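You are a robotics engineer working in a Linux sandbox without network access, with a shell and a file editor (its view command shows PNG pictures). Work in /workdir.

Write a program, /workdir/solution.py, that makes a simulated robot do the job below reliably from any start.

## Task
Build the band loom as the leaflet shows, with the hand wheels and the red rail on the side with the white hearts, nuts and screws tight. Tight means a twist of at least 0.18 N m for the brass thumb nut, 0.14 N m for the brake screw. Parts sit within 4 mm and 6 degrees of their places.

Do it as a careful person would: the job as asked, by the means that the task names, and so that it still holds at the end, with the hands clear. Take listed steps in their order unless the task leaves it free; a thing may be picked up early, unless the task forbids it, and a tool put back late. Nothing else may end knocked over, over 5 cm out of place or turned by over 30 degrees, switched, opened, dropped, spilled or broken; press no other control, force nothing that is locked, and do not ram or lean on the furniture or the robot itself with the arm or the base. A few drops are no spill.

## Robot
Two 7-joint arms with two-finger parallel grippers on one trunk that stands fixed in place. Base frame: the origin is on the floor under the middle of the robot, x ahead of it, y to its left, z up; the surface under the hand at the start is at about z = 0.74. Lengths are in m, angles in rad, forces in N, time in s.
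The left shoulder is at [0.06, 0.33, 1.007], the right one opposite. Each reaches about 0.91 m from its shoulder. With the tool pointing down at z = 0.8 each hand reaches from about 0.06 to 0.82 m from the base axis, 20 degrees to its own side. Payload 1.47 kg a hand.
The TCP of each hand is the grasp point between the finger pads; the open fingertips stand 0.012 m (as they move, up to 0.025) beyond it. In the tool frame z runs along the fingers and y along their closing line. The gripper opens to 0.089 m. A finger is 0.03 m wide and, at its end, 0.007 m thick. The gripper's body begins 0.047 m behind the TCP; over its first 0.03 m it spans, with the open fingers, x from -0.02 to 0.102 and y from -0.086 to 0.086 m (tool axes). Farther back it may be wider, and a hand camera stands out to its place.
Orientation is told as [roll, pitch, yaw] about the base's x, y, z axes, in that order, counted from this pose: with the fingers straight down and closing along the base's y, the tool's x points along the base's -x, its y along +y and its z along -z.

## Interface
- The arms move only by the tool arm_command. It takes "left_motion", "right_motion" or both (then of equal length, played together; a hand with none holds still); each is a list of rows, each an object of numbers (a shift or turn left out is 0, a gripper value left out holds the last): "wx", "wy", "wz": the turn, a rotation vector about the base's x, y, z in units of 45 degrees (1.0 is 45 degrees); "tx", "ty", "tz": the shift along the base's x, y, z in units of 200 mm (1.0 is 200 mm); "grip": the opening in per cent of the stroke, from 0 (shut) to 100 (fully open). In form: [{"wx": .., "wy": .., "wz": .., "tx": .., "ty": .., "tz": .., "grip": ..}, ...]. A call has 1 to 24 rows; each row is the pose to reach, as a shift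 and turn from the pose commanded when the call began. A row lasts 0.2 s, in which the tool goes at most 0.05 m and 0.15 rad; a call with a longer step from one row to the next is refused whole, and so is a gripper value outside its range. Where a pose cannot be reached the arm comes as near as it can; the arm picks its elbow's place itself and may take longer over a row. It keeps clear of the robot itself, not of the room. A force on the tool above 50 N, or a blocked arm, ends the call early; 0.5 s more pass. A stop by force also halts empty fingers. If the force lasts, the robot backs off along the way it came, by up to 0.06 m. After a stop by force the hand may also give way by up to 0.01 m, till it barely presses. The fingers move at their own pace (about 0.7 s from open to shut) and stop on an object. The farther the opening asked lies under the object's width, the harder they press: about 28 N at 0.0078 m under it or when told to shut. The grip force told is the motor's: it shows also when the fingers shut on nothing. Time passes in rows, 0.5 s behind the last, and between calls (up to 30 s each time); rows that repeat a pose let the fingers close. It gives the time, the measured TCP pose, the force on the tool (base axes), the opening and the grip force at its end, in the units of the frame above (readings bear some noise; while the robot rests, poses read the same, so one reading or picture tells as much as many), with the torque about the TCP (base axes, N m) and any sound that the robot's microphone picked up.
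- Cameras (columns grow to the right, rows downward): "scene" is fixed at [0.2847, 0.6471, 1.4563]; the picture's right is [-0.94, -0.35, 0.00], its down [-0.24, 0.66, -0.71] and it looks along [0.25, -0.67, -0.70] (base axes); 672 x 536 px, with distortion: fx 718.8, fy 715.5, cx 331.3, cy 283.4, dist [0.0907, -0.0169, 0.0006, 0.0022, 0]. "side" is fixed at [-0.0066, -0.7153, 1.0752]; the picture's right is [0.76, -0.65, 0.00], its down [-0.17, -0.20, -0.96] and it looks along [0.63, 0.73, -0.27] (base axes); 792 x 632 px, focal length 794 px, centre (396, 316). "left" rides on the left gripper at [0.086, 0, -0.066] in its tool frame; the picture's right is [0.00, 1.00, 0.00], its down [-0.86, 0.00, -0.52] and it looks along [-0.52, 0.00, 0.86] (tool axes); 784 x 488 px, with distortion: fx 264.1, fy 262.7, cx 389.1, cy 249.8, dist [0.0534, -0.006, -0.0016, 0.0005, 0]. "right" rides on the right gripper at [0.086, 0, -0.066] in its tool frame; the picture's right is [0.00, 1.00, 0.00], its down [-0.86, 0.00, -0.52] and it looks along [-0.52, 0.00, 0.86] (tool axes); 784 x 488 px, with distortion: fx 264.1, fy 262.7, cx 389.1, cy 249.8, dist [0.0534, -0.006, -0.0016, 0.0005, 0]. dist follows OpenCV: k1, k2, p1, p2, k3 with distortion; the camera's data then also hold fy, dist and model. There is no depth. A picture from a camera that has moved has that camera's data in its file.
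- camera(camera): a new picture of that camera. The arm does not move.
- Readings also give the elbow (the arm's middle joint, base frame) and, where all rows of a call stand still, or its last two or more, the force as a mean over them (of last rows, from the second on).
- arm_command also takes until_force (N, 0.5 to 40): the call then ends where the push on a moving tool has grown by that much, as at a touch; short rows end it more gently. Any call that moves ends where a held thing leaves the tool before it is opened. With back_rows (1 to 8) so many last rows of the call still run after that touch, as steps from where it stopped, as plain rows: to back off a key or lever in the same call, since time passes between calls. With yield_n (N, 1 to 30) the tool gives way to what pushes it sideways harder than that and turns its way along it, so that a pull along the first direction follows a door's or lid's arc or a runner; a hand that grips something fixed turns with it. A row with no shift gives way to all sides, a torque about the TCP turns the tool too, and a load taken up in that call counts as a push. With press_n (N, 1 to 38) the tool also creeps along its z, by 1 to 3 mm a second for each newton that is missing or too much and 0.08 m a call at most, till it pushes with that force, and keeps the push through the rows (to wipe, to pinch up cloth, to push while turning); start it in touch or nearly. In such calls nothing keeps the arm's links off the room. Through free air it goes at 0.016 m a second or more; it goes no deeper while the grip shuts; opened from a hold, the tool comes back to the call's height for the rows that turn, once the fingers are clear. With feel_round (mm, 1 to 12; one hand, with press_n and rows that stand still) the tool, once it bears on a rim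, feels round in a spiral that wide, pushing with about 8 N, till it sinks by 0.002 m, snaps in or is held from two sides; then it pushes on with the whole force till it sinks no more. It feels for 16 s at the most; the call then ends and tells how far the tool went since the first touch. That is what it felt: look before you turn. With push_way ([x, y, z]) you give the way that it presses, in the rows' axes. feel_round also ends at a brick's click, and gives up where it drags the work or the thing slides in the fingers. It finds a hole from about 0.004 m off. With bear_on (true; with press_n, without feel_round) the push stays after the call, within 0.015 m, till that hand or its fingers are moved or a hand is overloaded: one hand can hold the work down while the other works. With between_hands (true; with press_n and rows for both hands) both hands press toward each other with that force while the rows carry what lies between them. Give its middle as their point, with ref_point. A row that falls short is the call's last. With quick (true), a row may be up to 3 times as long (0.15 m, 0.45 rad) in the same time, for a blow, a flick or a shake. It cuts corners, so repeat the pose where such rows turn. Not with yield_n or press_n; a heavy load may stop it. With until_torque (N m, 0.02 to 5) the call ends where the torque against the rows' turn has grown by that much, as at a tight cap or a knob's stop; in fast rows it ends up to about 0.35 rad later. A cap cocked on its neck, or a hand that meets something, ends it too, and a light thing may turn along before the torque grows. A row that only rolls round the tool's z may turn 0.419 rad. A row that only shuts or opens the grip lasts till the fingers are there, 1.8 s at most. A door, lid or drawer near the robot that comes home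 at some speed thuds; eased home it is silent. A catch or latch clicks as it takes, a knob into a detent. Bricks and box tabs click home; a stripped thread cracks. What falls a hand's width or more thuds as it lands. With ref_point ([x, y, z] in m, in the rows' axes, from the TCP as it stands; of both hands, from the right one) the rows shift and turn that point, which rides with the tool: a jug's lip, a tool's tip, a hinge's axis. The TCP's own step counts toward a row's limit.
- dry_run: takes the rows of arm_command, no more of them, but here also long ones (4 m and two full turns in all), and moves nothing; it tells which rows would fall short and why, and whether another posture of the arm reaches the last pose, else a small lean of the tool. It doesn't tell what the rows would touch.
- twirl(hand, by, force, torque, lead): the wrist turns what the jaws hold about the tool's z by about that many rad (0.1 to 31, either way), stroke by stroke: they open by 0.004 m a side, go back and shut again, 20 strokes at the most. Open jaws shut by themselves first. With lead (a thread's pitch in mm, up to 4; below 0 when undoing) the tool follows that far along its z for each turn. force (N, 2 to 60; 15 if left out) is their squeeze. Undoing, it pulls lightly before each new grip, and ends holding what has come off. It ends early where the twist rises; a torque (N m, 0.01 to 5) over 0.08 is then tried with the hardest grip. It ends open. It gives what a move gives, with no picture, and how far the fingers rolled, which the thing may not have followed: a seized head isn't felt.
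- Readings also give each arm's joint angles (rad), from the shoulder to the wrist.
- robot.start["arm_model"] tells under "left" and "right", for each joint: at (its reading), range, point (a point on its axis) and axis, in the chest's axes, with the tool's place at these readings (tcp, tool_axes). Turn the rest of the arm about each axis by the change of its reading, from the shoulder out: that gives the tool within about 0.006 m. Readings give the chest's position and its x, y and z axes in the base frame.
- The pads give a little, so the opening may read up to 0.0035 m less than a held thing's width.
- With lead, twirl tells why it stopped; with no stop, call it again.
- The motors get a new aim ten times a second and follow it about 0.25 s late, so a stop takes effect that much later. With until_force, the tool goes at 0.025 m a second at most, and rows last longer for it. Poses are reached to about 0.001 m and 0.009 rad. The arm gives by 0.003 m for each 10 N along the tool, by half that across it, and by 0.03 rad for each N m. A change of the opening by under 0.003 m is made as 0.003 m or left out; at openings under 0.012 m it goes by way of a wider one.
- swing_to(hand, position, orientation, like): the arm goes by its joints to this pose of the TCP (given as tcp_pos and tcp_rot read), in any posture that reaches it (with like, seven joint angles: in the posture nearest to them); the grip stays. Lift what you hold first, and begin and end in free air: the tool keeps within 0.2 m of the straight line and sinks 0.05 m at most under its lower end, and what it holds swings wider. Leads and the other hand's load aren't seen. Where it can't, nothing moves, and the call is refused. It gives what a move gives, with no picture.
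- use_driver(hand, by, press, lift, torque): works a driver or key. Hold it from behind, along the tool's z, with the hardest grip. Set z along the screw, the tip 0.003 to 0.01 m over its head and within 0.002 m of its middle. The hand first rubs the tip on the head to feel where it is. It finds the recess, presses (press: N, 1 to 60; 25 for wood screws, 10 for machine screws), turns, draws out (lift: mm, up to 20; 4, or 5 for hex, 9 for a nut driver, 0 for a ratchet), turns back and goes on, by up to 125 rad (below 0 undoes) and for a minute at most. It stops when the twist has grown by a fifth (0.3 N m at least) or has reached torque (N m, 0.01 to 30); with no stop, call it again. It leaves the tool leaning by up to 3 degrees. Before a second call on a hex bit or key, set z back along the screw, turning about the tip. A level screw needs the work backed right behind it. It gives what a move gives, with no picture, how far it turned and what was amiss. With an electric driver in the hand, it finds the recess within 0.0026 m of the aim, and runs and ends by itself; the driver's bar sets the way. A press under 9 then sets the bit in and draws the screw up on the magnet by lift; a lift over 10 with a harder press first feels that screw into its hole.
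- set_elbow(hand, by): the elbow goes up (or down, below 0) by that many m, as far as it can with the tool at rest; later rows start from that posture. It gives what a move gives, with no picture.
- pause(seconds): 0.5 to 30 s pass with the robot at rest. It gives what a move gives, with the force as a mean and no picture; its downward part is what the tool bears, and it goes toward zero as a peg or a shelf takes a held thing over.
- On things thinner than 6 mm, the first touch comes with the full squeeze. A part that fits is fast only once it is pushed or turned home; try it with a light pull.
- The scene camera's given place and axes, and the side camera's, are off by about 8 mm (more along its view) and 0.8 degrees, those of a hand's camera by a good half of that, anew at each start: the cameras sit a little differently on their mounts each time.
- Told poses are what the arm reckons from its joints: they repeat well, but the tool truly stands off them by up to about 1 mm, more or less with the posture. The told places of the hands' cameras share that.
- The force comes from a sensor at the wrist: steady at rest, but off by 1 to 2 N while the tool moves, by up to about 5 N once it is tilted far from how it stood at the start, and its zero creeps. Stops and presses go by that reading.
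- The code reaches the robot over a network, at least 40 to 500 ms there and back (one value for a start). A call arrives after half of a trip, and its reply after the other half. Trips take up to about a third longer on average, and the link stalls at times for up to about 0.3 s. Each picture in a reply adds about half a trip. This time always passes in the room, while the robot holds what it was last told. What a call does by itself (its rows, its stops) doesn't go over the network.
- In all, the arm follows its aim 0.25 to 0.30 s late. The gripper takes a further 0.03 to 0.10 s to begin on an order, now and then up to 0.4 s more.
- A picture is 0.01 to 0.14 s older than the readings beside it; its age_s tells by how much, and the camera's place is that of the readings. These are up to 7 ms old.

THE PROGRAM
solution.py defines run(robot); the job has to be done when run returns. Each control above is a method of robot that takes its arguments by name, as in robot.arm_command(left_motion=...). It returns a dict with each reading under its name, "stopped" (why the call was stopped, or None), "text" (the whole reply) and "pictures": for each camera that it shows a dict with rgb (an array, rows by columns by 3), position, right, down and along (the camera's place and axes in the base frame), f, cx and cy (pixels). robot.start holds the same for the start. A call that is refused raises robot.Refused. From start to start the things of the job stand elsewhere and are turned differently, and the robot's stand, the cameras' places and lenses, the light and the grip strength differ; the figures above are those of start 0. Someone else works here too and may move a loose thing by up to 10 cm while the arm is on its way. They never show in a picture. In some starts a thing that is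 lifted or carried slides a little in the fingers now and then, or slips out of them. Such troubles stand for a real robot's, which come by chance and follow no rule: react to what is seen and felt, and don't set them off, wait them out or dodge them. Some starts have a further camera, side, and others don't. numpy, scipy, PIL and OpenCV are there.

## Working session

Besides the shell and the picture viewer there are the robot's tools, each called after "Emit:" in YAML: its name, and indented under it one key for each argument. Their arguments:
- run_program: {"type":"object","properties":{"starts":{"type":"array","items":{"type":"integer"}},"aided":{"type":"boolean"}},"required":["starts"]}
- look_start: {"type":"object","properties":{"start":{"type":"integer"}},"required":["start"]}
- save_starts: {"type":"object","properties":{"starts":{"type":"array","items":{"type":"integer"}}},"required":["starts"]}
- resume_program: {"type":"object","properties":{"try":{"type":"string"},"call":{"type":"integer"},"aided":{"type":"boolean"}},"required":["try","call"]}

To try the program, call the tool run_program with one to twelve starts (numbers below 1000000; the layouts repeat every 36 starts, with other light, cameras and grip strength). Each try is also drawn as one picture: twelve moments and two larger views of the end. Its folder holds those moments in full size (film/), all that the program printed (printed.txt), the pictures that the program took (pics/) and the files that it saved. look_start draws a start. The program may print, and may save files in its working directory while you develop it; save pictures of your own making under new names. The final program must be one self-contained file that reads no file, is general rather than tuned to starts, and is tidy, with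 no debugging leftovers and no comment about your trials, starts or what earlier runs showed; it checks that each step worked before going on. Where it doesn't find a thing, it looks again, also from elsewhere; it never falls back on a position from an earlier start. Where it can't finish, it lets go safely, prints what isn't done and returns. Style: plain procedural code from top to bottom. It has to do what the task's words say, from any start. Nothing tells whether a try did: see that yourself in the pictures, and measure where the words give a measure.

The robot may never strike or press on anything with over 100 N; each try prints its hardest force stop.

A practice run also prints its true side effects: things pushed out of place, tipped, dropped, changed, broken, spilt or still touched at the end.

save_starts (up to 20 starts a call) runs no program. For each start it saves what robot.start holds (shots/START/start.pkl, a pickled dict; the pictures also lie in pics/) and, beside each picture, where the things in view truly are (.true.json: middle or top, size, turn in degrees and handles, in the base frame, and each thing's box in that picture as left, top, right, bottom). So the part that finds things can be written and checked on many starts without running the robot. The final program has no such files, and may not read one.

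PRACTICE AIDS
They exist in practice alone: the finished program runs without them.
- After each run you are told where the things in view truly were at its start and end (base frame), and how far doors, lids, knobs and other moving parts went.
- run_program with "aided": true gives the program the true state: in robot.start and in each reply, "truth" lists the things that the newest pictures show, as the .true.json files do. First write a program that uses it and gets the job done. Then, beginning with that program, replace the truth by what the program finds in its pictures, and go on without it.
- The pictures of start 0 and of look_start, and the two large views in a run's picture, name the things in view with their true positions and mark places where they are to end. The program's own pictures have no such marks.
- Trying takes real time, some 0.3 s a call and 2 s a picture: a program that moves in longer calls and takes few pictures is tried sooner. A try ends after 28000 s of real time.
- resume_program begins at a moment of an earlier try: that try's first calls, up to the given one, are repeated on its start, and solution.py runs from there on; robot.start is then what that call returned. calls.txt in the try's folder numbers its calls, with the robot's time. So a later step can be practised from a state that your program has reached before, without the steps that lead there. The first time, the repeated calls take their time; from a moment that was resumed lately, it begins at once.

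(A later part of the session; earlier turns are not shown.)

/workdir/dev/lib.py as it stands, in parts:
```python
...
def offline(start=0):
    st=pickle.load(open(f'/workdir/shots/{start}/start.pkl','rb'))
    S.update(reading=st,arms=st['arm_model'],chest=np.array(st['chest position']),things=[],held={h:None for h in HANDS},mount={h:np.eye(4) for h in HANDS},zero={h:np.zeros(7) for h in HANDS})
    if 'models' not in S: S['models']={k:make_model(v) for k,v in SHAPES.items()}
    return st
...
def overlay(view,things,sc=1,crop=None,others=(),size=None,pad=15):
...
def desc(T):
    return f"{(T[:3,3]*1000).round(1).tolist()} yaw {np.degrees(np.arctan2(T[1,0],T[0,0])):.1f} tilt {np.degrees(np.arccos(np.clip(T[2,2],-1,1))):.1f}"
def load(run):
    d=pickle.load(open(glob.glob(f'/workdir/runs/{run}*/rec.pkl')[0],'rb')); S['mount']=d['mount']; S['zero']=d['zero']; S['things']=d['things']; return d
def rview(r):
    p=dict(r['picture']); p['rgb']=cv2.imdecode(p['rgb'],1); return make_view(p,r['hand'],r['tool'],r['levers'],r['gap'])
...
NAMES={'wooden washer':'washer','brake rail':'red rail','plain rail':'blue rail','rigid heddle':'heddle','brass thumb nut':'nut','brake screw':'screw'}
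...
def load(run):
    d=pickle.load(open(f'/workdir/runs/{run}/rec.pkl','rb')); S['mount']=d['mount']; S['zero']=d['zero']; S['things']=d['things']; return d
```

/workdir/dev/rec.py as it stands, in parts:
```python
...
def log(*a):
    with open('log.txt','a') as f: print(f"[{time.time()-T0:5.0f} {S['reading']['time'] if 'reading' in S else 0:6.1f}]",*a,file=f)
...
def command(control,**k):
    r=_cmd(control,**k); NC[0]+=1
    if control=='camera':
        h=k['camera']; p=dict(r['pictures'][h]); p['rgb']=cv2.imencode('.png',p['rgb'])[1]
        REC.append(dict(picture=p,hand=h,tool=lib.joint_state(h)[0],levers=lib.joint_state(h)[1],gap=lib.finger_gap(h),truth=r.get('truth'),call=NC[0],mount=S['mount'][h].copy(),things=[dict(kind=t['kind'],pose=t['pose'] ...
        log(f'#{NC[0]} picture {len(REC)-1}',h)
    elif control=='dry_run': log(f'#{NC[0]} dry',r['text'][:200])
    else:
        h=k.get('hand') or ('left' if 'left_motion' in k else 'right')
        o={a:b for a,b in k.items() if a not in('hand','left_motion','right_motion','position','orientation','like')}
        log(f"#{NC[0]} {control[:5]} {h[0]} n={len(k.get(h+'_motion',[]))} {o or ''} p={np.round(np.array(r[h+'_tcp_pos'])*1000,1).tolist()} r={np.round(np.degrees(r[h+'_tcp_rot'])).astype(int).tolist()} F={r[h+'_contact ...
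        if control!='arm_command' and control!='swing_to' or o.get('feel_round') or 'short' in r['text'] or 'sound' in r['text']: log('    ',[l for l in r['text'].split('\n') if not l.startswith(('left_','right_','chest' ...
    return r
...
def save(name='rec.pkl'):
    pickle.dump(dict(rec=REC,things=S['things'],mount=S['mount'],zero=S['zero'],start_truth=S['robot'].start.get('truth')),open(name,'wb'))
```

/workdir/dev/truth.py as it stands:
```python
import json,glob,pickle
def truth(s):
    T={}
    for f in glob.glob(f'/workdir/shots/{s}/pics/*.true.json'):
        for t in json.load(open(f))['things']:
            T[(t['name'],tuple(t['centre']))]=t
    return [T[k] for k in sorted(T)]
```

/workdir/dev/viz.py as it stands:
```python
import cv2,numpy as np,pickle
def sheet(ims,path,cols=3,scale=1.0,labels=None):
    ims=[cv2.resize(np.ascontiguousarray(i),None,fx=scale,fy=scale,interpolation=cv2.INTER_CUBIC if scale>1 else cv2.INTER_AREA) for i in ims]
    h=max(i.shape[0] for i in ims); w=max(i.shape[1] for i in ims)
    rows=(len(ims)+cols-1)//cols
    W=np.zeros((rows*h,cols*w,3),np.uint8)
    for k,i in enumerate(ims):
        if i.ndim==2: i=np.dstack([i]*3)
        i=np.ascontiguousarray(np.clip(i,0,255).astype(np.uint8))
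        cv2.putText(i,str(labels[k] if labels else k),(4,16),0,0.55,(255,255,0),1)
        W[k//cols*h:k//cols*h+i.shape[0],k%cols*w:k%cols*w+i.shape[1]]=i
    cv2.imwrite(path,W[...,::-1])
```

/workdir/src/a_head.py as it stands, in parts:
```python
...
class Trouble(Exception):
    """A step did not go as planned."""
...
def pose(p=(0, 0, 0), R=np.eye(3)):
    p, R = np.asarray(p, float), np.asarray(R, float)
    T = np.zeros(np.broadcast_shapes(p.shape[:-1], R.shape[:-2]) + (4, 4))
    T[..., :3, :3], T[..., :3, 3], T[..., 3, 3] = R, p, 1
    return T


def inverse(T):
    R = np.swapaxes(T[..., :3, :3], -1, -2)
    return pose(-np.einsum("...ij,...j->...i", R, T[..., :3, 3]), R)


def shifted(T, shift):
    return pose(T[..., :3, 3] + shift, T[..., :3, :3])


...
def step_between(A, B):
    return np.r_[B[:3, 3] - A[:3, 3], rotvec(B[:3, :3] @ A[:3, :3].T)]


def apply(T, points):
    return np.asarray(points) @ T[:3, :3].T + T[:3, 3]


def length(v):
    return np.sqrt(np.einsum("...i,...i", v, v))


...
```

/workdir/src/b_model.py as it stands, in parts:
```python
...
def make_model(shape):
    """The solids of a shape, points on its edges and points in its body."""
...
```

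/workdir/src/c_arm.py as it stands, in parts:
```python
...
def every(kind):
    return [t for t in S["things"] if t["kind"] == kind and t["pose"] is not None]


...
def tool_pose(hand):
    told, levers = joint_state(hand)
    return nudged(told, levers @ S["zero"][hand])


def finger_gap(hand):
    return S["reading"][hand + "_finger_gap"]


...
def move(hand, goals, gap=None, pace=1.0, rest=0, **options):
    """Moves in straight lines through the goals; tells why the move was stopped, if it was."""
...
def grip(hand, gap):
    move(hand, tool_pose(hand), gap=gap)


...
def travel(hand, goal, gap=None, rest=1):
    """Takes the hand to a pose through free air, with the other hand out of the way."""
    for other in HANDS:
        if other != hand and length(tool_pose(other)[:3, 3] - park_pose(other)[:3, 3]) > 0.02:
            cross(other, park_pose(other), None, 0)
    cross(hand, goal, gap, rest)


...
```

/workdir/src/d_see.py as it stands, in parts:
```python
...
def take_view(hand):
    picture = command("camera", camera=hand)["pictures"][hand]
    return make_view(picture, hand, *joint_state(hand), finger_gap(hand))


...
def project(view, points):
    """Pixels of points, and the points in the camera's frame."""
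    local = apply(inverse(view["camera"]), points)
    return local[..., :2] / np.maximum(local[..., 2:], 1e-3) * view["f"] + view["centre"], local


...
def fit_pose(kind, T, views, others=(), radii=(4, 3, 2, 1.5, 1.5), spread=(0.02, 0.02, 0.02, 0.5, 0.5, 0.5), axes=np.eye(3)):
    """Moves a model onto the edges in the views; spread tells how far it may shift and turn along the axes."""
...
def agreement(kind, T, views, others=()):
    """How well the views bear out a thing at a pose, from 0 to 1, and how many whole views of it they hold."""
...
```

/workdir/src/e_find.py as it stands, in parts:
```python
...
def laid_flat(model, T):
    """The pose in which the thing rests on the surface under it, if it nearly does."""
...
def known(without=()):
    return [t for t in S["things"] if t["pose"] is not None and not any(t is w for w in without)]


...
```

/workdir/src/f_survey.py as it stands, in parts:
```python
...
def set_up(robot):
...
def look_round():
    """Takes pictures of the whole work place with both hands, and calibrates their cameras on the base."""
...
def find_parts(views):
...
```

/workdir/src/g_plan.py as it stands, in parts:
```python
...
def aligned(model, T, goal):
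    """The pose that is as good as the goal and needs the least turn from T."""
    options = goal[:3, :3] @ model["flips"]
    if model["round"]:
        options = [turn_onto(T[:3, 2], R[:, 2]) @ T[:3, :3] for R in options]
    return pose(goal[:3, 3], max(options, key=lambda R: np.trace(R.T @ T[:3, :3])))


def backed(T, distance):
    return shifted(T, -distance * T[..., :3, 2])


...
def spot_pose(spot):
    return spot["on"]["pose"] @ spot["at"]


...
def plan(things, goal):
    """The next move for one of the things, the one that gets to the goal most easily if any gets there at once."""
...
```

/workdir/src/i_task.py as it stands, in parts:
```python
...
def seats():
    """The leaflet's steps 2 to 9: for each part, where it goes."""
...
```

```bash
cd /workdir && cat > src/h_handle.py <<'EOF'


# ---------------------------------------------------------------- picking up and setting down

def refit(thing, view):
    """Fits a resting thing anew in a close view; tells how well it shows there."""
    kind, others = thing["kind"], known([thing])
    flat = laid_flat(S["models"][kind], thing["pose"])
    give = 0.002 if flat is not None and length(step_between(flat, thing["pose"])[3:]) < 0.02 else 0.02
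    T = fit_pose(kind, thing["pose"], [view], others, (6, 4, 3, 2, 1.5, 1.5), (0.002, 0.002, give / 20, give, give, 0.05))
    return agreement(kind, T, [view], others)[0], T


def pick_up(way):
    """Looks at the part from close by, grips it and lifts it."""
    hand, thing, gap = way["hand"], way["thing"], way["width"] + way["play"]
    travel(hand, backed(way["take"], APPROACH), gap)
    view = take_view(hand)
    score, T = refit(thing, view)
    log("pick", thing["kind"], round(score, 2), (step_between(thing["pose"], T) * 1000).round(1), desc(T))
    if score < 0.35:
        raise Trouble(f"the {thing['kind']} is not where it was")
    tool = T @ inverse(thing["pose"]) @ way["take"]
    thing["pose"] = T
    stopped = move(hand, backed(tool, 0.04), rest=1) or move(hand, [backed(tool, 0.01)] + [
        backed(tool, d * MM) for d in (7.5, 5, 2.5, 0)], until_force=4)
    if stopped and length(step_between(tool, tool_pose(hand))[:3]) > 3 * MM:
        raise Trouble(f"the fingers met something on their way to the {thing['kind']}")
    grip(hand, 0)
    if abs(finger_gap(hand) + 1.5 * MM - way["width"]) > 3 * MM:
        raise Trouble(f"the {thing['kind']} was not gripped as planned")
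    off = apply(inverse(tool_pose(hand)), tool[:3, 3]) * [1, 0, 1]
    thing.update(pose=None, in_hand=pose(off) @ inverse(way["grip"]))
    S["held"][hand] = thing
    if move(hand, shifted(tool_pose(hand), Z * (thing.pop("depth", 0.018) + HOVER)), pace=0.3):
        raise Trouble(f"the {thing['kind']} could not be lifted")


def see_in_hand(hand, view):
    """Measures how the part sits between the fingers."""
    thing, tool = S["held"][hand], view["tool"]
    T = fit_pose(thing["kind"], tool @ thing["in_hand"], [view], known(), (8, 6, 4, 3, 2, 2),
                 (0.001, 0.0003, 0.001, 0.005, 0.03, 0.005), tool[:3, :3])
    score = agreement(thing["kind"], T, [view], known())[0]
    log("in hand", round(score, 2), (step_between(thing["in_hand"], inverse(tool) @ T) * 1000).round(1))
    thing["in_hand"] = inverse(tool) @ T


def line_up(way):
    """Holds the part over its spot and measures both in one picture; gives the tool pose that seats it."""
    hand, thing, spot = way["hand"], way["thing"], way["spot"]
    model, goal, tool = S["models"][thing["kind"]], spot_pose(spot), way["put"]
    for _ in range(3):
        tool = aligned(model, tool @ thing["in_hand"], goal) @ inverse(thing["in_hand"])
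        travel(hand, shifted(tool, Z * (spot["depth"] + HOVER)))
        view = take_view(hand)
        see_in_hand(hand, view)
        if spot["on"]["kind"] != "mat":
            score, T = refit(spot["on"], view)
            log("ref", round(score, 2), (step_between(spot["on"]["pose"], T) * 1000).round(1))
            goal = T @ spot["at"]
        better = aligned(model, tool @ thing["in_hand"], goal) @ inverse(thing["in_hand"])
        step = step_between(tool, better)
        if length(step[:3]) < 4 * MM and length(step[3:]) < 0.07:
            return better
    raise Trouble(f"the {thing['kind']} could not be lined up")


def lower(hand, tool, depth):
    """Lowers the part gently till it bears; tells how far it is still above its place."""
    move(hand, shifted(tool, Z * (depth + 4 * MM)), rest=1)
    heights = np.arange(depth + 4 * MM, -3.1 * MM, -2 * MM)
    move(hand, shifted(tool, np.outer(heights, Z)), until_force=4)
    return tool_pose(hand)[2, 3] - tool[2, 3]


def let_go(hand, gap):
    thing = S["held"][hand]
    thing["pose"], S["held"][hand] = tool_pose(hand) @ thing.pop("in_hand"), None
    grip(hand, gap)
    move(hand, backed(tool_pose(hand), APPROACH), pace=0.4, rest=1)


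def set_down(way):
    hand, thing, spot = way["hand"], way["thing"], way["spot"]
    tool = line_up(way)
    left = lower(hand, tool, spot["depth"])
    log("left", round(left * 1000, 1))
    if left > 3 * MM and "lifts" not in spot:
        move(hand, tool_pose(hand), rest=2, press_n=10, feel_round=3, push_way=[0, 0, -1])
        log("felt", (step_between(tool, tool_pose(hand)) * 1000).round(1))
    let_go(hand, way["width"] + way["play"])
    thing["pose"] = aligned(S["models"][thing["kind"]], thing["pose"], spot_pose(spot))
    score, T = refit(thing, take_view(hand))
    log("placed", round(score, 2), (step_between(thing["pose"], T) * 1000).round(1))
    thing.update(pose=T, depth=max(spot["depth"], 0.018))


def fit_part(seat):
    for _ in range(4):
        way = plan([t for t in every(seat["kind"]) if not any(t is s["part"] for s in S["seats"])], seat)
        log("PLAN", seat["kind"], way["hand"], round(way["cost"], 1), "final" if way["spot"] is seat else "stop")
        pick_up(way)
        set_down(way)
        if way["spot"] is seat:
            seat["part"] = way["thing"]
            return
EOF
cat >> dev/rec.py <<'EOF'
lib.desc=desc
import copy
def checkpoint(tag=''):
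    for t in S['things']: t.pop('views',None)
    pickle.dump({k:v for k,v in S.items() if k not in('robot','models')},open(f'state{NC[0]}.pkl','wb')); log(f'=== checkpoint {NC[0]} {tag}')
def restore(robot,path):
    S.update(pickle.load(open(path,'rb'))); S['robot']=robot; S['reading']=robot.start
    S['models']={k:lib.make_model(v) for k,v in lib.SHAPES.items()}; NC[0]=int(path.split('state')[-1][:-4])
def show_truth(kinds=None):
    for t in (REC[-1]['truth'] or []):
        k=lib.NAMES.get(t['name'],t['name'])
        if kinds is None or k in kinds: log('   truth',k,t['centre'],t.get('yaw'),t.get('tilt'))
EOF
cat > solution.py <<'EOF'
import sys; sys.path.insert(0,'/workdir/dev')
import lib,rec,traceback
from lib import *
def run(robot):
    try:
        set_up(robot); find_parts(look_round()); S['seats']=seats()
        for t in S['things']: rec.log(t['kind'],desc(t['pose']),round(t.get('merit',0),2))
        for seat in S['seats'][:12]:
            rec.checkpoint(seat['kind']); fit_part(seat); rec.show_truth([seat['kind']])
        rec.checkpoint()
    except Exception: print(traceback.format_exc()); rec.log(traceback.format_exc())
    rec.save()
EOF
```

```text
(no output)
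```

Emit:
run_program:
  starts: [0]
  aided: true

```text
start 0: the program ran to its end; ended at 581 s after 238 calls; force stops 0; side effects: none; picture: runs/009_start0/film.png
truly, at the start (base frame, m): notched post middle [0.694, 0.022, 0.774], turned 49.0 degrees; notched post middle [0.54, 0.27, 0.782], turned -97.0 degrees; notched post middle [0.654, 0.354, 0.782], turned 150.0 degrees; notched post middle [0.657, 0.195, 0.782], turned 167.0 degrees; grooved post middle [0.524, 0.328, 0.782], turned -136.0 degrees; wooden washer middle [0.428, 0.187, 0.752], turned 14.0 degrees; grooved post middle [0.722, 0.253, 0.774], turned -70.0 degrees; wooden washer middle [0.487, 0.274, 0.752], turned 171.0 degrees; warp beam middle [0.512, -0.245, 0.77], turned -90.0 degrees; cloth beam middle [0.512, -0.315, 0.77], turned -90.0 degrees; brake rail middle [0.365, -0.02, 0.757], turned -90.0 degrees; plain rail middle [0.631, 0.026, 0.757], turned -94.0 degrees; rigid heddle middle [0.56, -0.405, 0.796], turned -90.0 degrees; brass thumb nut middle [0.317, -0.005, 0.755], turned -24.0 degrees; brass thumb nut middle [0.348, 0.255, 0.755], turned 123.0 degrees; brake screw middle [0.389, -0.33, 0.761], turned -70.0 degrees
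truly, at the end (base frame, m): notched post middle [0.442, 0.089, 0.79], turned 90.0 degrees; notched post middle [0.578, 0.09, 0.79], turned -90.0 degrees; notched post middle [0.442, -0.131, 0.79], turned 90.0 degrees; notched post middle [0.578, -0.131, 0.79], turned 90.0 degrees; grooved post middle [0.451, -0.02, 0.79], turned 90.0 degrees; wooden washer middle [0.442, -0.02, 0.84], turned 45.0 degrees; grooved post middle [0.569, -0.02, 0.79], turned -90.0 degrees; wooden washer middle [0.578, -0.02, 0.84], turned 94.0 degrees; warp beam middle [0.503, 0.089, 0.81], turned -90.0 degrees; cloth beam middle [0.502, -0.13, 0.81], turned -90.0 degrees; brake rail middle [0.442, -0.021, 0.827], turned -91.0 degrees; plain rail middle [0.577, -0.02, 0.827], turned -90.0 degrees; rigid heddle middle [0.56, -0.405, 0.796], turned -90.0 degrees; brass thumb nut middle [0.317, -0.005, 0.755], turned -24.0 degrees; brass thumb nut middle [0.348, 0.255, 0.755], turned 123.0 degrees; brake screw middle [0.391, -0.33, 0.761], turned -15.0 degrees
```

```bash
cd /workdir/runs/009_start0; grep -v "^\[.*\] #" log.txt | grep -v "truth" | cut -c1-170 | cut -c15- | head -120; grep -n -m1 -A22 "checkpoint" log.txt | cut -c1-230
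```

```text
 base [510.5, -20.7, 770.0] yaw -0.1 tilt 0.0 0.42
 leaflet [762.4, -44.8, 753.2] yaw -7.5 tilt 30.1 0.67
 mat [490.7, -20.9, 748.0] yaw -0.2 tilt 0.0 0
 warp beam [520.0, -245.6, 768.1] yaw -179.5 tilt 90.0 0.69
 cloth beam [519.9, -315.6, 768.1] yaw -0.3 tilt 90.0 0.59
 heddle [559.7, -405.3, 794.5] yaw 90.3 tilt 0.0 0.58
 heddle stand [559.7, -405.5, 757.0] yaw 90.0 tilt 0.0 0
 cradle [520.0, -245.8, 766.0] yaw -0.2 tilt 0.0 0
 cradle [519.8, -315.6, 766.0] yaw -0.1 tilt 0.0 0
 screw block [409.8, -405.2, 758.9] yaw -0.1 tilt 0.0 0.77
 red rail [365.2, -19.6, 754.9] yaw 90.0 tilt 0.9 0.71
 blue rail [631.4, 24.9, 755.6] yaw 86.1 tilt 0.0 0.77
 notched post [540.9, 269.1, 780.3] yaw 82.9 tilt 0.0 0.71
 notched post [657.7, 194.1, 780.9] yaw 167.3 tilt 0.0 0.67
 notched post [655.0, 353.0, 780.6] yaw 150.5 tilt 0.0 0.64
 notched post [694.2, 21.1, 772.4] yaw 48.4 tilt 0.0 0.58
 grooved post [524.6, 327.6, 780.5] yaw -135.7 tilt 0.0 0.69
 grooved post [723.3, 252.3, 772.0] yaw -69.3 tilt 0.0 0.63
 washer [428.8, 186.4, 750.7] yaw -2.6 tilt 0.0 0.77
 washer [487.8, 273.1, 750.4] yaw -0.6 tilt 0.0 0.76
 nut [349.0, 254.6, 754.0] yaw 10.6 tilt 0.0 0.6
 nut [318.3, -5.4, 753.9] yaw -0.9 tilt 0.0 0.56
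 screw [389.6, -330.5, 759.7] yaw 76.0 tilt 90.0 0.63
 screw [335.1, -367.0, 760.4] yaw -86.4 tilt 90.0 0.56
 === checkpoint 57 notched post
 PLAN notched post left 1.5 final
 pick notched post 0.78 [ 0.4 -0.1 -0.   0.   0.1 -6.5] [658.1, 194.1, 780.9] yaw 166.9 tilt 0.0
 in hand 0.64 [-1.4 -0.5  0.6  2.  -0.7 -2. ]
 ref 0.7 [-0.2  0.3  0.  -0.3  0.2 -0.2]
 left 12.6
      ["left joints allow a turn about the tool's z of: [2.443, -4.014]", 'the left tool went since the first touch: [-0.0002, 0.0001, -0.0146]', 'stopped i
 felt [-0.3 -0.1 -1.9  1.3 -4.   4.6]
 placed 0.69 [ 0.  -1.5 -0.  -0.  -0.   8.9]
 === checkpoint 72 notched post
 PLAN notched post left 1.5 final
 pick notched post 0.76 [ 0.5 -0.5 -0.   0.2  0.  -9.1] [655.4, 352.5, 780.6] yaw 150.0 tilt 0.0
 in hand 0.63 [ -1.7  -1.2  -0.3  -1.1 -22.2  -3.6]
 ref 0.66 [ 0.3  0.3  0.   0.6 -0.3 -0.3]
 left 14.2
      ["left joints allow a turn about the tool's z of: [2.967, -4.189]", 'the left tool went since the first touch: [-0.0004, -0.0001, -0.015]', 'stopped i
 felt [-0.1 -0.2 -0.8 13.2  1.3  6.1]
 placed 0.56 [-0.  -1.3 -0.   0.1 -0.3 17.3]
 === checkpoint 87 notched post
 PLAN notched post left 1.5 final
 pick notched post 0.8 [-0.5 -0.2  0.   0.1 -0.1  0.3] [540.4, 268.9, 780.3] yaw 82.9 tilt 0.0
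 in hand 0.59 [-0.6 -0.5  0.9  1.4  5.  -2. ]
 ref 0.79 [-0.1  0.   0.  -0.8  0.7  1.8]
 left -2.0
 placed 0.79 [-0.6 -1.3 -0.  -0.  -0.1  7.2]
 === checkpoint 100 notched post
 PLAN notched post left 1.6 final
 pick notched post 0.7 [ 0.5 -0.1 -0.   0.3  0.2  3. ] [694.7, 21.0, 772.4] yaw 48.5 tilt 0.0
 in hand 0.58 [-0.5  0.5  0.4  0.6 -1.7 -0.6]
 ref 0.79 [-0.2 -0.1 -0.  -0.8  0.3 -0.3]
 left 12.8
      ["left joints allow a turn about the tool's z of: [4.363, -2.618]", 'the left tool went since the first touch: [-0.0009, 0.0006, -0.0147]', 'stopped i
 felt [-0.6 -0.  -1.7  1.4 -2.7  3.8]
 placed 0.65 [ 0.8  0.1 -0.  -0.2  0.   0.6]
 === checkpoint 114 grooved post
 PLAN grooved post left 1.6 final
 pick grooved post 0.83 [-0.4  0.2 -0.  -0.2  0.1 -4.6] [722.9, 252.4, 772.0] yaw -69.6 tilt 0.0
 in hand 0.89 [-0.6  0.6  0.4  0.2  2.1  1. ]
 ref 0.6 [ 0.1  0.  -0.   0.  -0.5  1.1]
 left 12.3
      ["left joints allow a turn about the tool's z of: [4.189, -2.793]", 'the left tool went since the first touch: [-0.0005, 0.0003, -0.015]', 'stopped in
 felt [-1.  -0.1 -2.7 -2.7 -9.9  0.9]
 placed 0.66 [ 1.4  0.1 -0.   0.1  0.1  4.4]
 === checkpoint 130 grooved post
 PLAN grooved post left 1.7 final
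 pick grooved post 0.91 [-0.6 -0.1 -0.  -0.4  0.3  0.8] [524.0, 327.5, 780.5] yaw -135.7 tilt 0.0
 in hand 0.73 [ 1.8  0.1  0.3 -4.3 -6.5  2.4]
 ref 0.75 [ 0.4  0.4 -0.  -0.1  0.1  0.9]
 left 12.8
      ["left joints allow a turn about the tool's z of: [4.363, -2.443]", 'the left tool went since the first touch: [-0.0006, 0.0, -0.0152]', 'stopped in r
 felt [-0.5 -0.5 -1.9  4.3  0.7 -2.2]
 placed 0.78 [ 0.9 -0.1 -0.  -0.  -0.1 -2.6]
 === checkpoint 148 warp beam
 PLAN warp beam right 1.5 final
 pick warp beam 0.78 [-0.  -0.2  0.   0.   0.6  3.5] [520.0, -245.8, 768.1] yaw -0.1 tilt 90.0
 in hand 0.73 [-0.4 -0.3  0.4 -0.  -0.9  1.7]
 ref 0.53 [-0.2 -0.4 -0.  -1.  -0.2  1. ]
 left -2.6
 placed 0.59 [ 1.8 -0.1 -0.1 -0.  -1.7 -3.1]
 === checkpoint 162 cloth beam
 PLAN cloth beam right 1.7 final
 pick cloth beam 0.75 [-0.2 -0.2  0.   0.   0.5 -1.7] [519.7, -315.8, 768.2] yaw -0.2 tilt 90.0
 in hand 0.7 [-0.4 -0.2 -0.5  0.   2.   1.6]
 ref 0.81 [-0.5  0.3 -0.   1.1  0.2  0.4]
 left -0.9
 placed 0.59 [ 0.9  0.3 -0.  -0.  -0.8 -1. ]
 === checkpoint 175 red rail
 PLAN red rail left 1.7 final
 pick red rail 0.85 [ 0.3 -0.3  0.   0.3 -0.  -1.8] [365.5, -20.0, 754.9] yaw 89.9 tilt 0.9
 in hand 0.75 [ 0.5 -0.6 -0.1 -1.2  2.5 -1.6]
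 ref 0.59 [ 0.3  0.3 -0.   0.3  0.1  0.6]
 left 14.3
      ["left joints allow a turn about the tool's z of: [2.443, -4.363]", 'the left tool went since the first touch: [-0.002, -0.0002, -0.0158]', 'stopped i
 felt [ -1.8  -0.8  -1.6 -18.1  -0.6  -6.2]
 placed 0.72 [-0.2 -0.9 -0.   0.2 -0.  -7.5]
 === checkpoint 191 blue rail
 PLAN blue rail right 3.0 final
 pick blue rail 0.95 [-0.1  0.5 -0.  -0.   0.  -0.7] [631.3, 25.4, 755.6] yaw 86.0 tilt 0.0
 in hand 0.89 [-0.8  0.   0.6  0.1 -3.5  1.1]
 ref 0.58 [-0.1  0.   0.   0.4  0.9 -2.4]
 left -1.4
 placed 0.82 [-0.8  1.1 -0.   0.2 -0.  -3.6]
 === checkpoint 207 washer
 PLAN washer left 1.6 final
 pick washer 0.84 [ 0.2  0.1 -0.  -0.  -0.  -0. ] [488.1, 273.2, 750.4] yaw -0.6 tilt 0.0
 in hand 0.63 [-1.2 -0.2 -0.5 -0.3 35.5  0. ]
 ref 0.7 [-0.3 -0.  -0.   0.  -0.1  0.2]
 left -0.7
 placed 0.8 [ 0.4 -1.2 -0.   0.1  0.   0. ]
 === checkpoint 222 washer
 PLAN washer right 1.6 final
 pick washer 0.86 [ 0.1  0.2 -0.  -0.   0.  -0. ] [428.9, 186.6, 750.7] yaw -2.6 tilt 0.0
 in hand 0.65 [-0.2  0.   0.3  0.3 23.2 -0. ]
 ref 0.77 [-0.4  0.  -0.   0.3  0.7 -0.2]
 left -0.9
 placed 0.72 [-0.8  0.9  0.  -0.1 -0.  -0. ]
82:[  187  160.3] === checkpoint 57 notched post
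83-[  189  160.3] PLAN notched post left 1.5 final
84-[  202  188.9] #58 arm_c l n=20  p=[663.6, 180.3, 865.5] r=[0, 2, 153] F=[-0.2, -0.4, 0.0] gap=32.4/0.2 ez=1.22 q3,5,7=[0.2, -0.1, -0.2] 
85-[  203  190.8] #59 arm_c l n=5  p=[659.0, 194.2, 864.1] r=[0, 1, 167] F=[-0.4, -0.2, 0.3] gap=32.4/0.0 ez=1.22 q3,5,7=[0.1, -0.1, 0.1] 
86-[  205  190.8] #60 picture 24 left
87-[  205  190.8] pick notched post 0.78 [ 0.4 -0.1 -0.   0.   0.1 -6.5] [658.1, 194.1, 780.9] yaw 166.9 tilt 0.0
88-[  205  192.8] #61 arm_c l n=2  p=[659.3, 194.2, 844.5] r=[0, 0, 167] F=[-0.4, -0.3, 0.1] gap=32.4/0.1 ez=1.22 q3,5,7=[0.1, -0.1, 0.0] 
89-[  207  195.8] #62 arm_c l n=5 {'until_force': 4} p=[658.9, 193.9, 804.2] r=[0, 0, 167] F=[-0.4, -0.1, 0.1] gap=32.4/0.0 ez=1.21 q3,5,7=[0.1, -0.1, 0.1] 
90-[  209  197.1] #63 arm_c l n=1  p=[658.8, 194.0, 804.2] r=[0, 0, 167] F=[-0.3, -0.3, 0.2] gap=18.0/27.6 ez=1.21 q3,5,7=[0.1, -0.1, 0.1] 
91-[  212  198.6] #64 arm_c l n=3  p=[658.4, 194.3, 834.0] r=[0, 0, 167] F=[-0.3, -0.3, -0.2] gap=18.0/28.3 ez=1.21 q3,5,7=[0.1, -0.1, 0.1] 
92-[  217  203.0] #65 arm_c l n=17  p=[579.7, -130.6, 839.6] r=[0, 0, 90] F=[-0.4, -0.5, 0.0] gap=18.0/28.1 ez=1.13 q3,5,7=[0.4, -0.3, -0.7] 
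93-[  219  203.0] #66 picture 25 left
94-[  219  203.0] in hand 0.64 [-1.4 -0.5  0.6  2.  -0.7 -2. ]
95-[  219  203.0] ref 0.7 [-0.2  0.3  0.  -0.3  0.2 -0.2]
96-[  220  205.0] #67 arm_c l n=2  p=[578.8, -132.1, 832.5] r=[0, 0, 90] F=[-0.1, -0.5, 0.3] gap=18.0/27.2 ez=1.13 q3,5,7=[0.4, -0.3, -0.7] 
97-[  224  207.2] #68 arm_c l n=11 {'until_force': 4} p=[578.5, -131.9, 826.6] r=[0, 0, 89] F=[-0.6, 0.1, 0.2] gap=18.0/27.6 ez=1.12 q3,5,7=[0.4, -0.3, -0.7] stopped in row 6 (left hand): the force on the tool changed by as much a
98-[  224  207.2] left 12.6
99-[  232  210.7] #69 arm_c l n=3 {'press_n': 10, 'feel_round': 3, 'push_way': [0, 0, -1]} p=[578.2, -132.1, 812.1] r=[0, 0, 90] F=[-0.1, -0.1, 1.0] gap=18.0/27.3 ez=1.12 q3,5,7=[0.4, -0.3, -0.7] stopped in row 3 (left hand): it s
100-[  232  210.7]      ["left joints allow a turn about the tool's z of: [2.443, -4.014]", 'the left tool went since the first touch: [-0.0002, 0.0001, -0.0146]', 'stopped in row 3 (left hand): it sank and bears again, or is held
101-[  232  210.7] felt [-0.3 -0.1 -1.9  1.3 -4.   4.6]
102-[  234  212.0] #70 arm_c l n=1  p=[578.2, -132.0, 812.0] r=[0, 0, 90] F=[-0.4, -0.3, 0.2] gap=32.1/0.0 ez=1.12 q3,5,7=[0.4, -0.3, -0.7] 
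103-[  235  214.0] #71 arm_c l n=5  p=[578.5, -132.5, 872.3] r=[0, 0, 90] F=[-0.4, -0.1, 0.7] gap=32.1/0.1 ez=1.13 q3,5,7=[0.4, -0.3, -0.7] 
104-[  237  214.0] #72 picture 26 left
```

View /workdir/runs/009_start0/film.png

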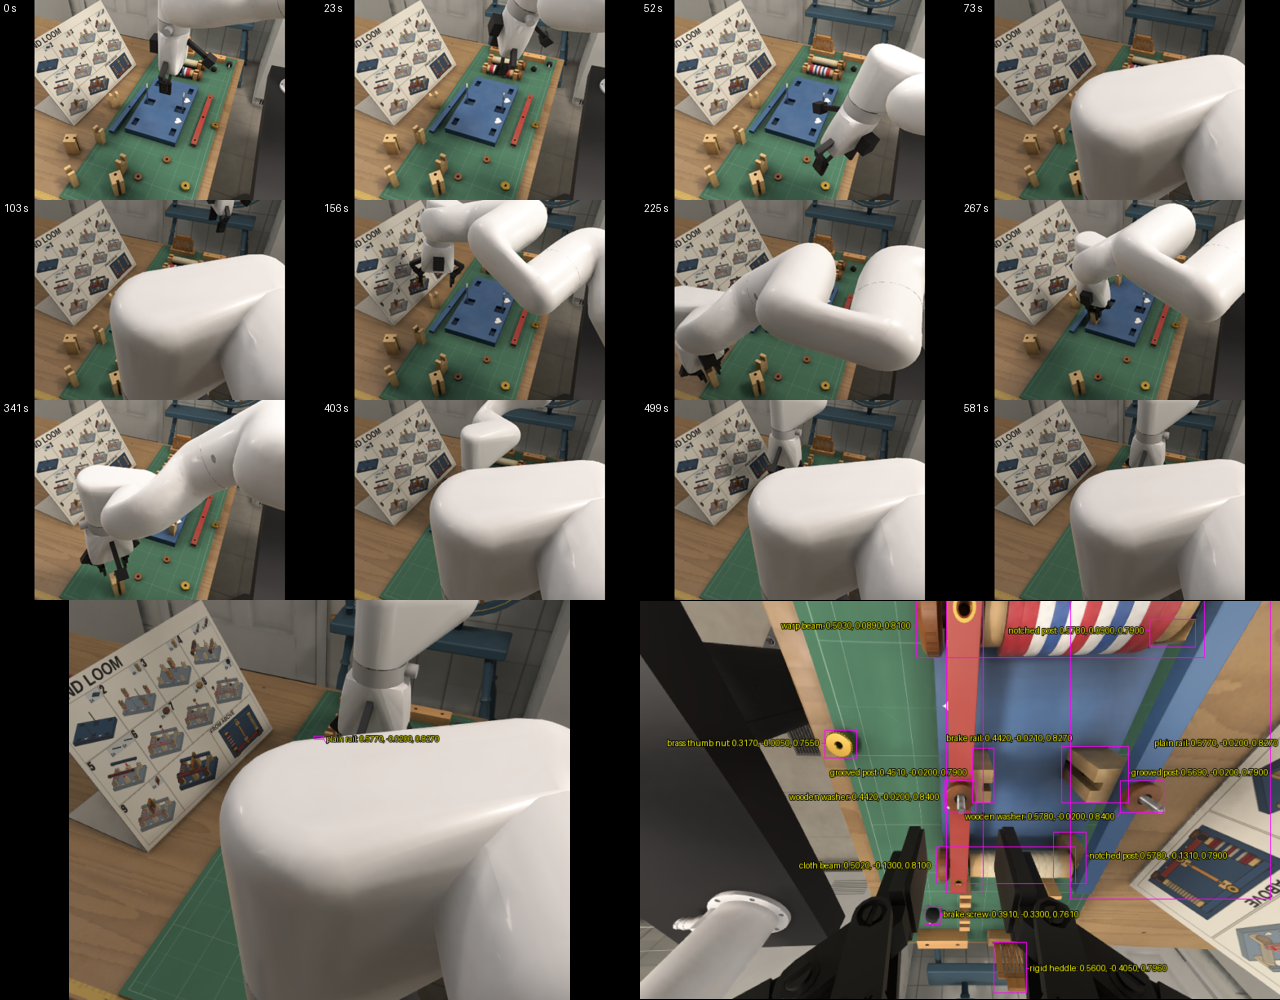

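```bash
cd /workdir; sed -i "s/if not l.startswith(('left_','right_','chest','time'))/if not l.startswith(('left_','right_','chest','time','left joints','right joints'))/" dev/rec.py; cat > solution.py <<'EOF'
import sys; sys.path.insert(0,'/workdir/dev')
import lib,rec,traceback
from lib import *
log=rec.log
def run(robot):
    try:
        rec.restore(robot,'/workdir/runs/009_start0/state238.pkl')
        seat=S['seats'][12]
        way=plan(every('nut'),seat); hand=way['hand']; pick_up(way); tool=line_up(way); rec.show_truth(['nut'])
        log('left',lower(hand,tool,0)); take_view(hand); rec.show_truth(['nut'])
        for k in range(5):
            r=lib.command('twirl',hand=hand,by=15.7 if k<2 else 31,lead=1.0,torque=0.26); log(r[hand+'_wrist_torque'])
            take_view(hand); rec.show_truth(['nut'])
    except Exception: print(traceback.format_exc()); rec.log(traceback.format_exc())
    rec.save()
EOF
tail -3 runs/009_start0/calls.txt | cut -c1-200
```

```text
236 578.7 s arm_command
237 580.6 s arm_command
238 581.0 s camera
```

Emit:
resume_program:
  try: "009_start0"
  call: 238
  aided: true

```text
start 0: the program ran to its end; ended at 790 s after 21 calls; force stops 0; side effects: loom base is still touched; picture: runs/010_start0/film.png
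truly, at the start (base frame, m): notched post middle [0.694, 0.022, 0.774], turned 49.0 degrees; notched post middle [0.54, 0.27, 0.782], turned -97.0 degrees; notched post middle [0.654, 0.354, 0.782], turned 150.0 degrees; notched post middle [0.657, 0.195, 0.782], turned 167.0 degrees; grooved post middle [0.524, 0.328, 0.782], turned -136.0 degrees; wooden washer middle [0.428, 0.187, 0.752], turned 14.0 degrees; grooved post middle [0.722, 0.253, 0.774], turned -70.0 degrees; wooden washer middle [0.487, 0.274, 0.752], turned 171.0 degrees; warp beam middle [0.512, -0.245, 0.77], turned -90.0 degrees; cloth beam middle [0.512, -0.315, 0.77], turned -90.0 degrees; brake rail middle [0.365, -0.02, 0.757], turned -90.0 degrees; plain rail middle [0.631, 0.026, 0.757], turned -94.0 degrees; rigid heddle middle [0.56, -0.405, 0.796], turned -90.0 degrees; brass thumb nut middle [0.317, -0.005, 0.755], turned -24.0 degrees; brass thumb nut middle [0.348, 0.255, 0.755], turned 123.0 degrees; brake screw middle [0.389, -0.33, 0.761], turned -70.0 degrees
truly, at the end (base frame, m): notched post middle [0.442, 0.09, 0.79], turned 90.0 degrees; notched post middle [0.578, 0.09, 0.79], turned -90.0 degrees; notched post middle [0.442, -0.13, 0.79], turned 90.0 degrees; notched post middle [0.578, -0.13, 0.79], turned 90.0 degrees; grooved post middle [0.451, -0.02, 0.79], turned 90.0 degrees; wooden washer middle [0.441, -0.02, 0.84], turned 45.0 degrees; grooved post middle [0.569, -0.02, 0.79], turned -90.0 degrees; wooden washer middle [0.579, -0.02, 0.84], turned 98.0 degrees; warp beam middle [0.503, 0.09, 0.81], turned -90.0 degrees; cloth beam middle [0.502, -0.13, 0.81], turned -90.0 degrees; brake rail middle [0.442, -0.021, 0.827], turned -91.0 degrees; plain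 rail middle [0.577, -0.02, 0.827], turned -90.0 degrees; rigid heddle middle [0.56, -0.405, 0.796], turned -90.0 degrees; brass thumb nut middle [0.317, -0.005, 0.755], turned -24.0 degrees; brass thumb nut middle [0.578, -0.02, 0.851], turned 49.0 degrees; brake screw middle [0.391, -0.33, 0.761], turned -15.0 degrees
```

```bash
cd /workdir/runs/010_start0; grep -v "0.317, -0.005" log.txt | cut -c1-330 | tail -42
```

```text
[  555  585.0] #239 arm_c r n=10  p=[348.4, 255.1, 834.7] r=[0, 0, -120] F=[-0.1, 0.5, 0.7] gap=40.5/0.0 ez=1.16 q3,5,7=[0.7, -0.6, 0.4] 
[  556  585.0] #240 picture 0 right
[  556  585.0] pick nut 0.64 [ 0.3  0.8 -0.  -0.   0.1 -0. ] [349.4, 255.4, 754.0] yaw 10.6 tilt 0.0
[  557  587.0] #241 arm_c r n=2  p=[348.5, 255.6, 815.0] r=[0, 0, -120] F=[-0.4, 0.7, 0.8] gap=40.5/0.1 ez=1.15 q3,5,7=[0.7, -0.6, 0.4] 
[  559  590.0] #242 arm_c r n=5 {'until_force': 4} p=[348.3, 255.1, 775.0] r=[0, 0, -120] F=[0.0, 0.8, 0.7] gap=40.5/0.0 ez=1.14 q3,5,7=[0.7, -0.6, 0.4] 
[  562  591.3] #243 arm_c r n=1  p=[348.1, 255.2, 775.1] r=[0, 0, -120] F=[-0.1, 0.8, 0.8] gap=26.4/28.2 ez=1.14 q3,5,7=[0.7, -0.6, 0.4] 
[  566  592.8] #244 arm_c r n=3  p=[348.2, 255.0, 804.5] r=[0, 0, -120] F=[-0.1, 1.1, 0.1] gap=26.4/27.8 ez=1.15 q3,5,7=[0.7, -0.6, 0.4] 
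[  570  597.2] #245 arm_c r n=17  p=[576.7, -20.6, 900.5] r=[0, 0, -150] F=[-0.4, 1.2, 0.3] gap=26.4/27.7 ez=1.23 q3,5,7=[0.7, -0.4, 0.2] 
[  572  597.2] #246 picture 1 right
[  572  597.2] in hand 0.58 [-0.6 -0.5  0.6 -0.8 -7.8 -0. ]
[  572  597.2] ref 0.69 [-0.6  0.3 -0.  -0.4 -0.6  0.2]
[  572  597.2]    truth nut [0.576, -0.021, 0.88] 93.0 1
[  573  599.2] #247 arm_c r n=2  p=[577.4, -20.2, 892.6] r=[0, 1, -150] F=[-0.1, 0.9, 0.4] gap=26.4/28.1 ez=1.23 q3,5,7=[0.7, -0.4, 0.3] 
[  575  601.0] #248 arm_c r n=4 {'until_force': 4} p=[577.1, -20.5, 887.1] r=[0, 1, -150] F=[-0.1, 0.8, 0.5] gap=26.4/28.0 ez=1.22 q3,5,7=[0.6, -0.4, 0.3] 
[  575  601.0] left -0.0016243275703082816
[  576  601.0] #249 picture 2 right
[  576  601.0]    truth nut [0.577, -0.02, 0.867] 93.0 0
[  697  661.8] #250 twirl r n=0 {'by': 15.7, 'lead': 1.0, 'torque': 0.26} p=[577.2, -20.8, 882.8] r=[-1, 0, 60] F=[0.3, 0.8, 0.9] gap=39.6/0.0 ez=1.23 q3,5,7=[-0.1, 0.1, 2.6] 
[  697  661.8]      ['fingers rolled: 15.184', 'strokes: 6']
[  697  661.8] [-0.11, 0.05, 0.0]
[  698  661.8] #251 picture 3 right
[  698  661.8]    truth nut [0.578, -0.02, 0.855] -48.0 0
[  834  727.6] #252 twirl r n=0 {'by': 15.7, 'lead': 1.0, 'torque': 0.26} p=[578.1, -19.7, 880.8] r=[-1, 1, 53] F=[-0.1, 0.5, 0.9] gap=38.4/0.0 ez=1.23 q3,5,7=[-0.2, 0.1, 2.7] 
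[  834  727.6]      ['fingers rolled: 12.828', 'strokes: 6']
[  834  727.6] [-0.07, 0.0, 0.01]
[  836  727.6] #253 picture 4 right
[  836  727.6]    truth nut [0.578, -0.02, 0.853] -113.0 0
[  948  783.4] #254 twirl r n=0 {'by': 31, 'lead': 1.0, 'torque': 0.26} p=[577.6, -20.5, 883.4] r=[1, 0, -147] F=[0.3, 0.4, 1.2] gap=0.0/22.7 ez=1.23 q3,5,7=[0.2, -0.1, 0.1] the grip shut on nothing
[  948  783.4]      ['fingers rolled: 9.774', 'strokes: 4', 'stopped: the grip shut on nothing']
[  948  783.4] [-0.06, 0.08, -0.01]
[  951  783.4] #255 picture 5 right
[  951  783.4]    truth nut [0.578, -0.02, 0.851] 49.0 0
[  963  786.5] #256 twirl r n=0 {'by': 31, 'lead': 1.0, 'torque': 0.26} p=[577.7, -20.5, 883.4] r=[1, 0, -147] F=[0.2, 0.4, 0.9] gap=0.0/22.7 ez=1.23 q3,5,7=[0.2, -0.1, 0.1] the jaws are shut, and hold nothing
[  963  786.5]      ['fingers rolled: 0.0', 'strokes: 0', 'stopped: the jaws are shut, and hold nothing']
[  963  786.5] [-0.06, 0.04, -0.01]
[  966  786.5] #257 picture 6 right
[  966  786.5]    truth nut [0.578, -0.02, 0.851] 49.0 0
[  977  789.6] #258 twirl r n=0 {'by': 31, 'lead': 1.0, 'torque': 0.26} p=[577.7, -20.5, 883.4] r=[1, 0, -147] F=[0.2, 0.5, 1.0] gap=0.0/22.1 ez=1.23 q3,5,7=[0.2, -0.1, 0.1] the jaws are shut, and hold nothing
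[  977  789.6]      ['fingers rolled: 0.0', 'strokes: 0', 'stopped: the jaws are shut, and hold nothing']
[  977  789.6] [-0.07, 0.04, -0.01]
[  980  789.6] #259 picture 7 right
[  980  789.6]    truth nut [0.578, -0.02, 0.851] 49.0 0
```

```bash
cd /workdir/runs; for d in 008_*; do echo $d $(stat -c %w $d/log.txt | cut -c12-19) $(stat -c %y $d/log.txt | cut -c12-19) $(tail -1 $d/log.txt | cut -c1-15); done; cd ../dev; cat > v4.py <<'EOF'
from lib import *
offline()
d=load(sys.argv[1]); ims=[]; labs=[]
for a in sys.argv[2:]:
    r=d['rec'][int(a)]; v=rview(r); th=[t for t in r['things'] if t['pose'] is not None]
    if r['held']: th.append(dict(kind=r['held']['kind'],pose=v['tool']@r['held']['in_hand']))
    c=project(v,apply(v['tool'],[0,0,.035]))[0].astype(int); sc=3
    for t in ([],th):
        im=overlay(v,t,sc=sc,others=th); ims.append(im[max(c[1]-90,0)*sc:(c[1]+70)*sc,(c[0]-80)*sc:(c[0]+80)*sc]); labs.append(a)
sheet(ims,'/workdir/pics/a.png',cols=4,labels=labs)
EOF
python3 v4.py 010_start0 0 1 2 5
```

```text
008_start12 22:55:12 22:56:39 [ 88 101.2]
008_start16 22:55:26 22:56:42 [ 77 87.9]
008_start19 22:54:50 22:56:18 [ 89 95.4]
008_start2 22:55:09 22:56:34 [ 86 94.9]
008_start21 22:54:50 22:56:09 [ 79 83.8]
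008_start3 22:55:10 22:56:25 [ 76 82.2]
008_start30 22:54:50 22:56:12 [ 83 90.8]
008_start6 22:54:49 22:56:06 [ 79 85.6]
008_start8 22:55:12 22:56:34 [ 83 94.7]
008_start9 22:55:29 22:56:51 [ 83 88.5]
```

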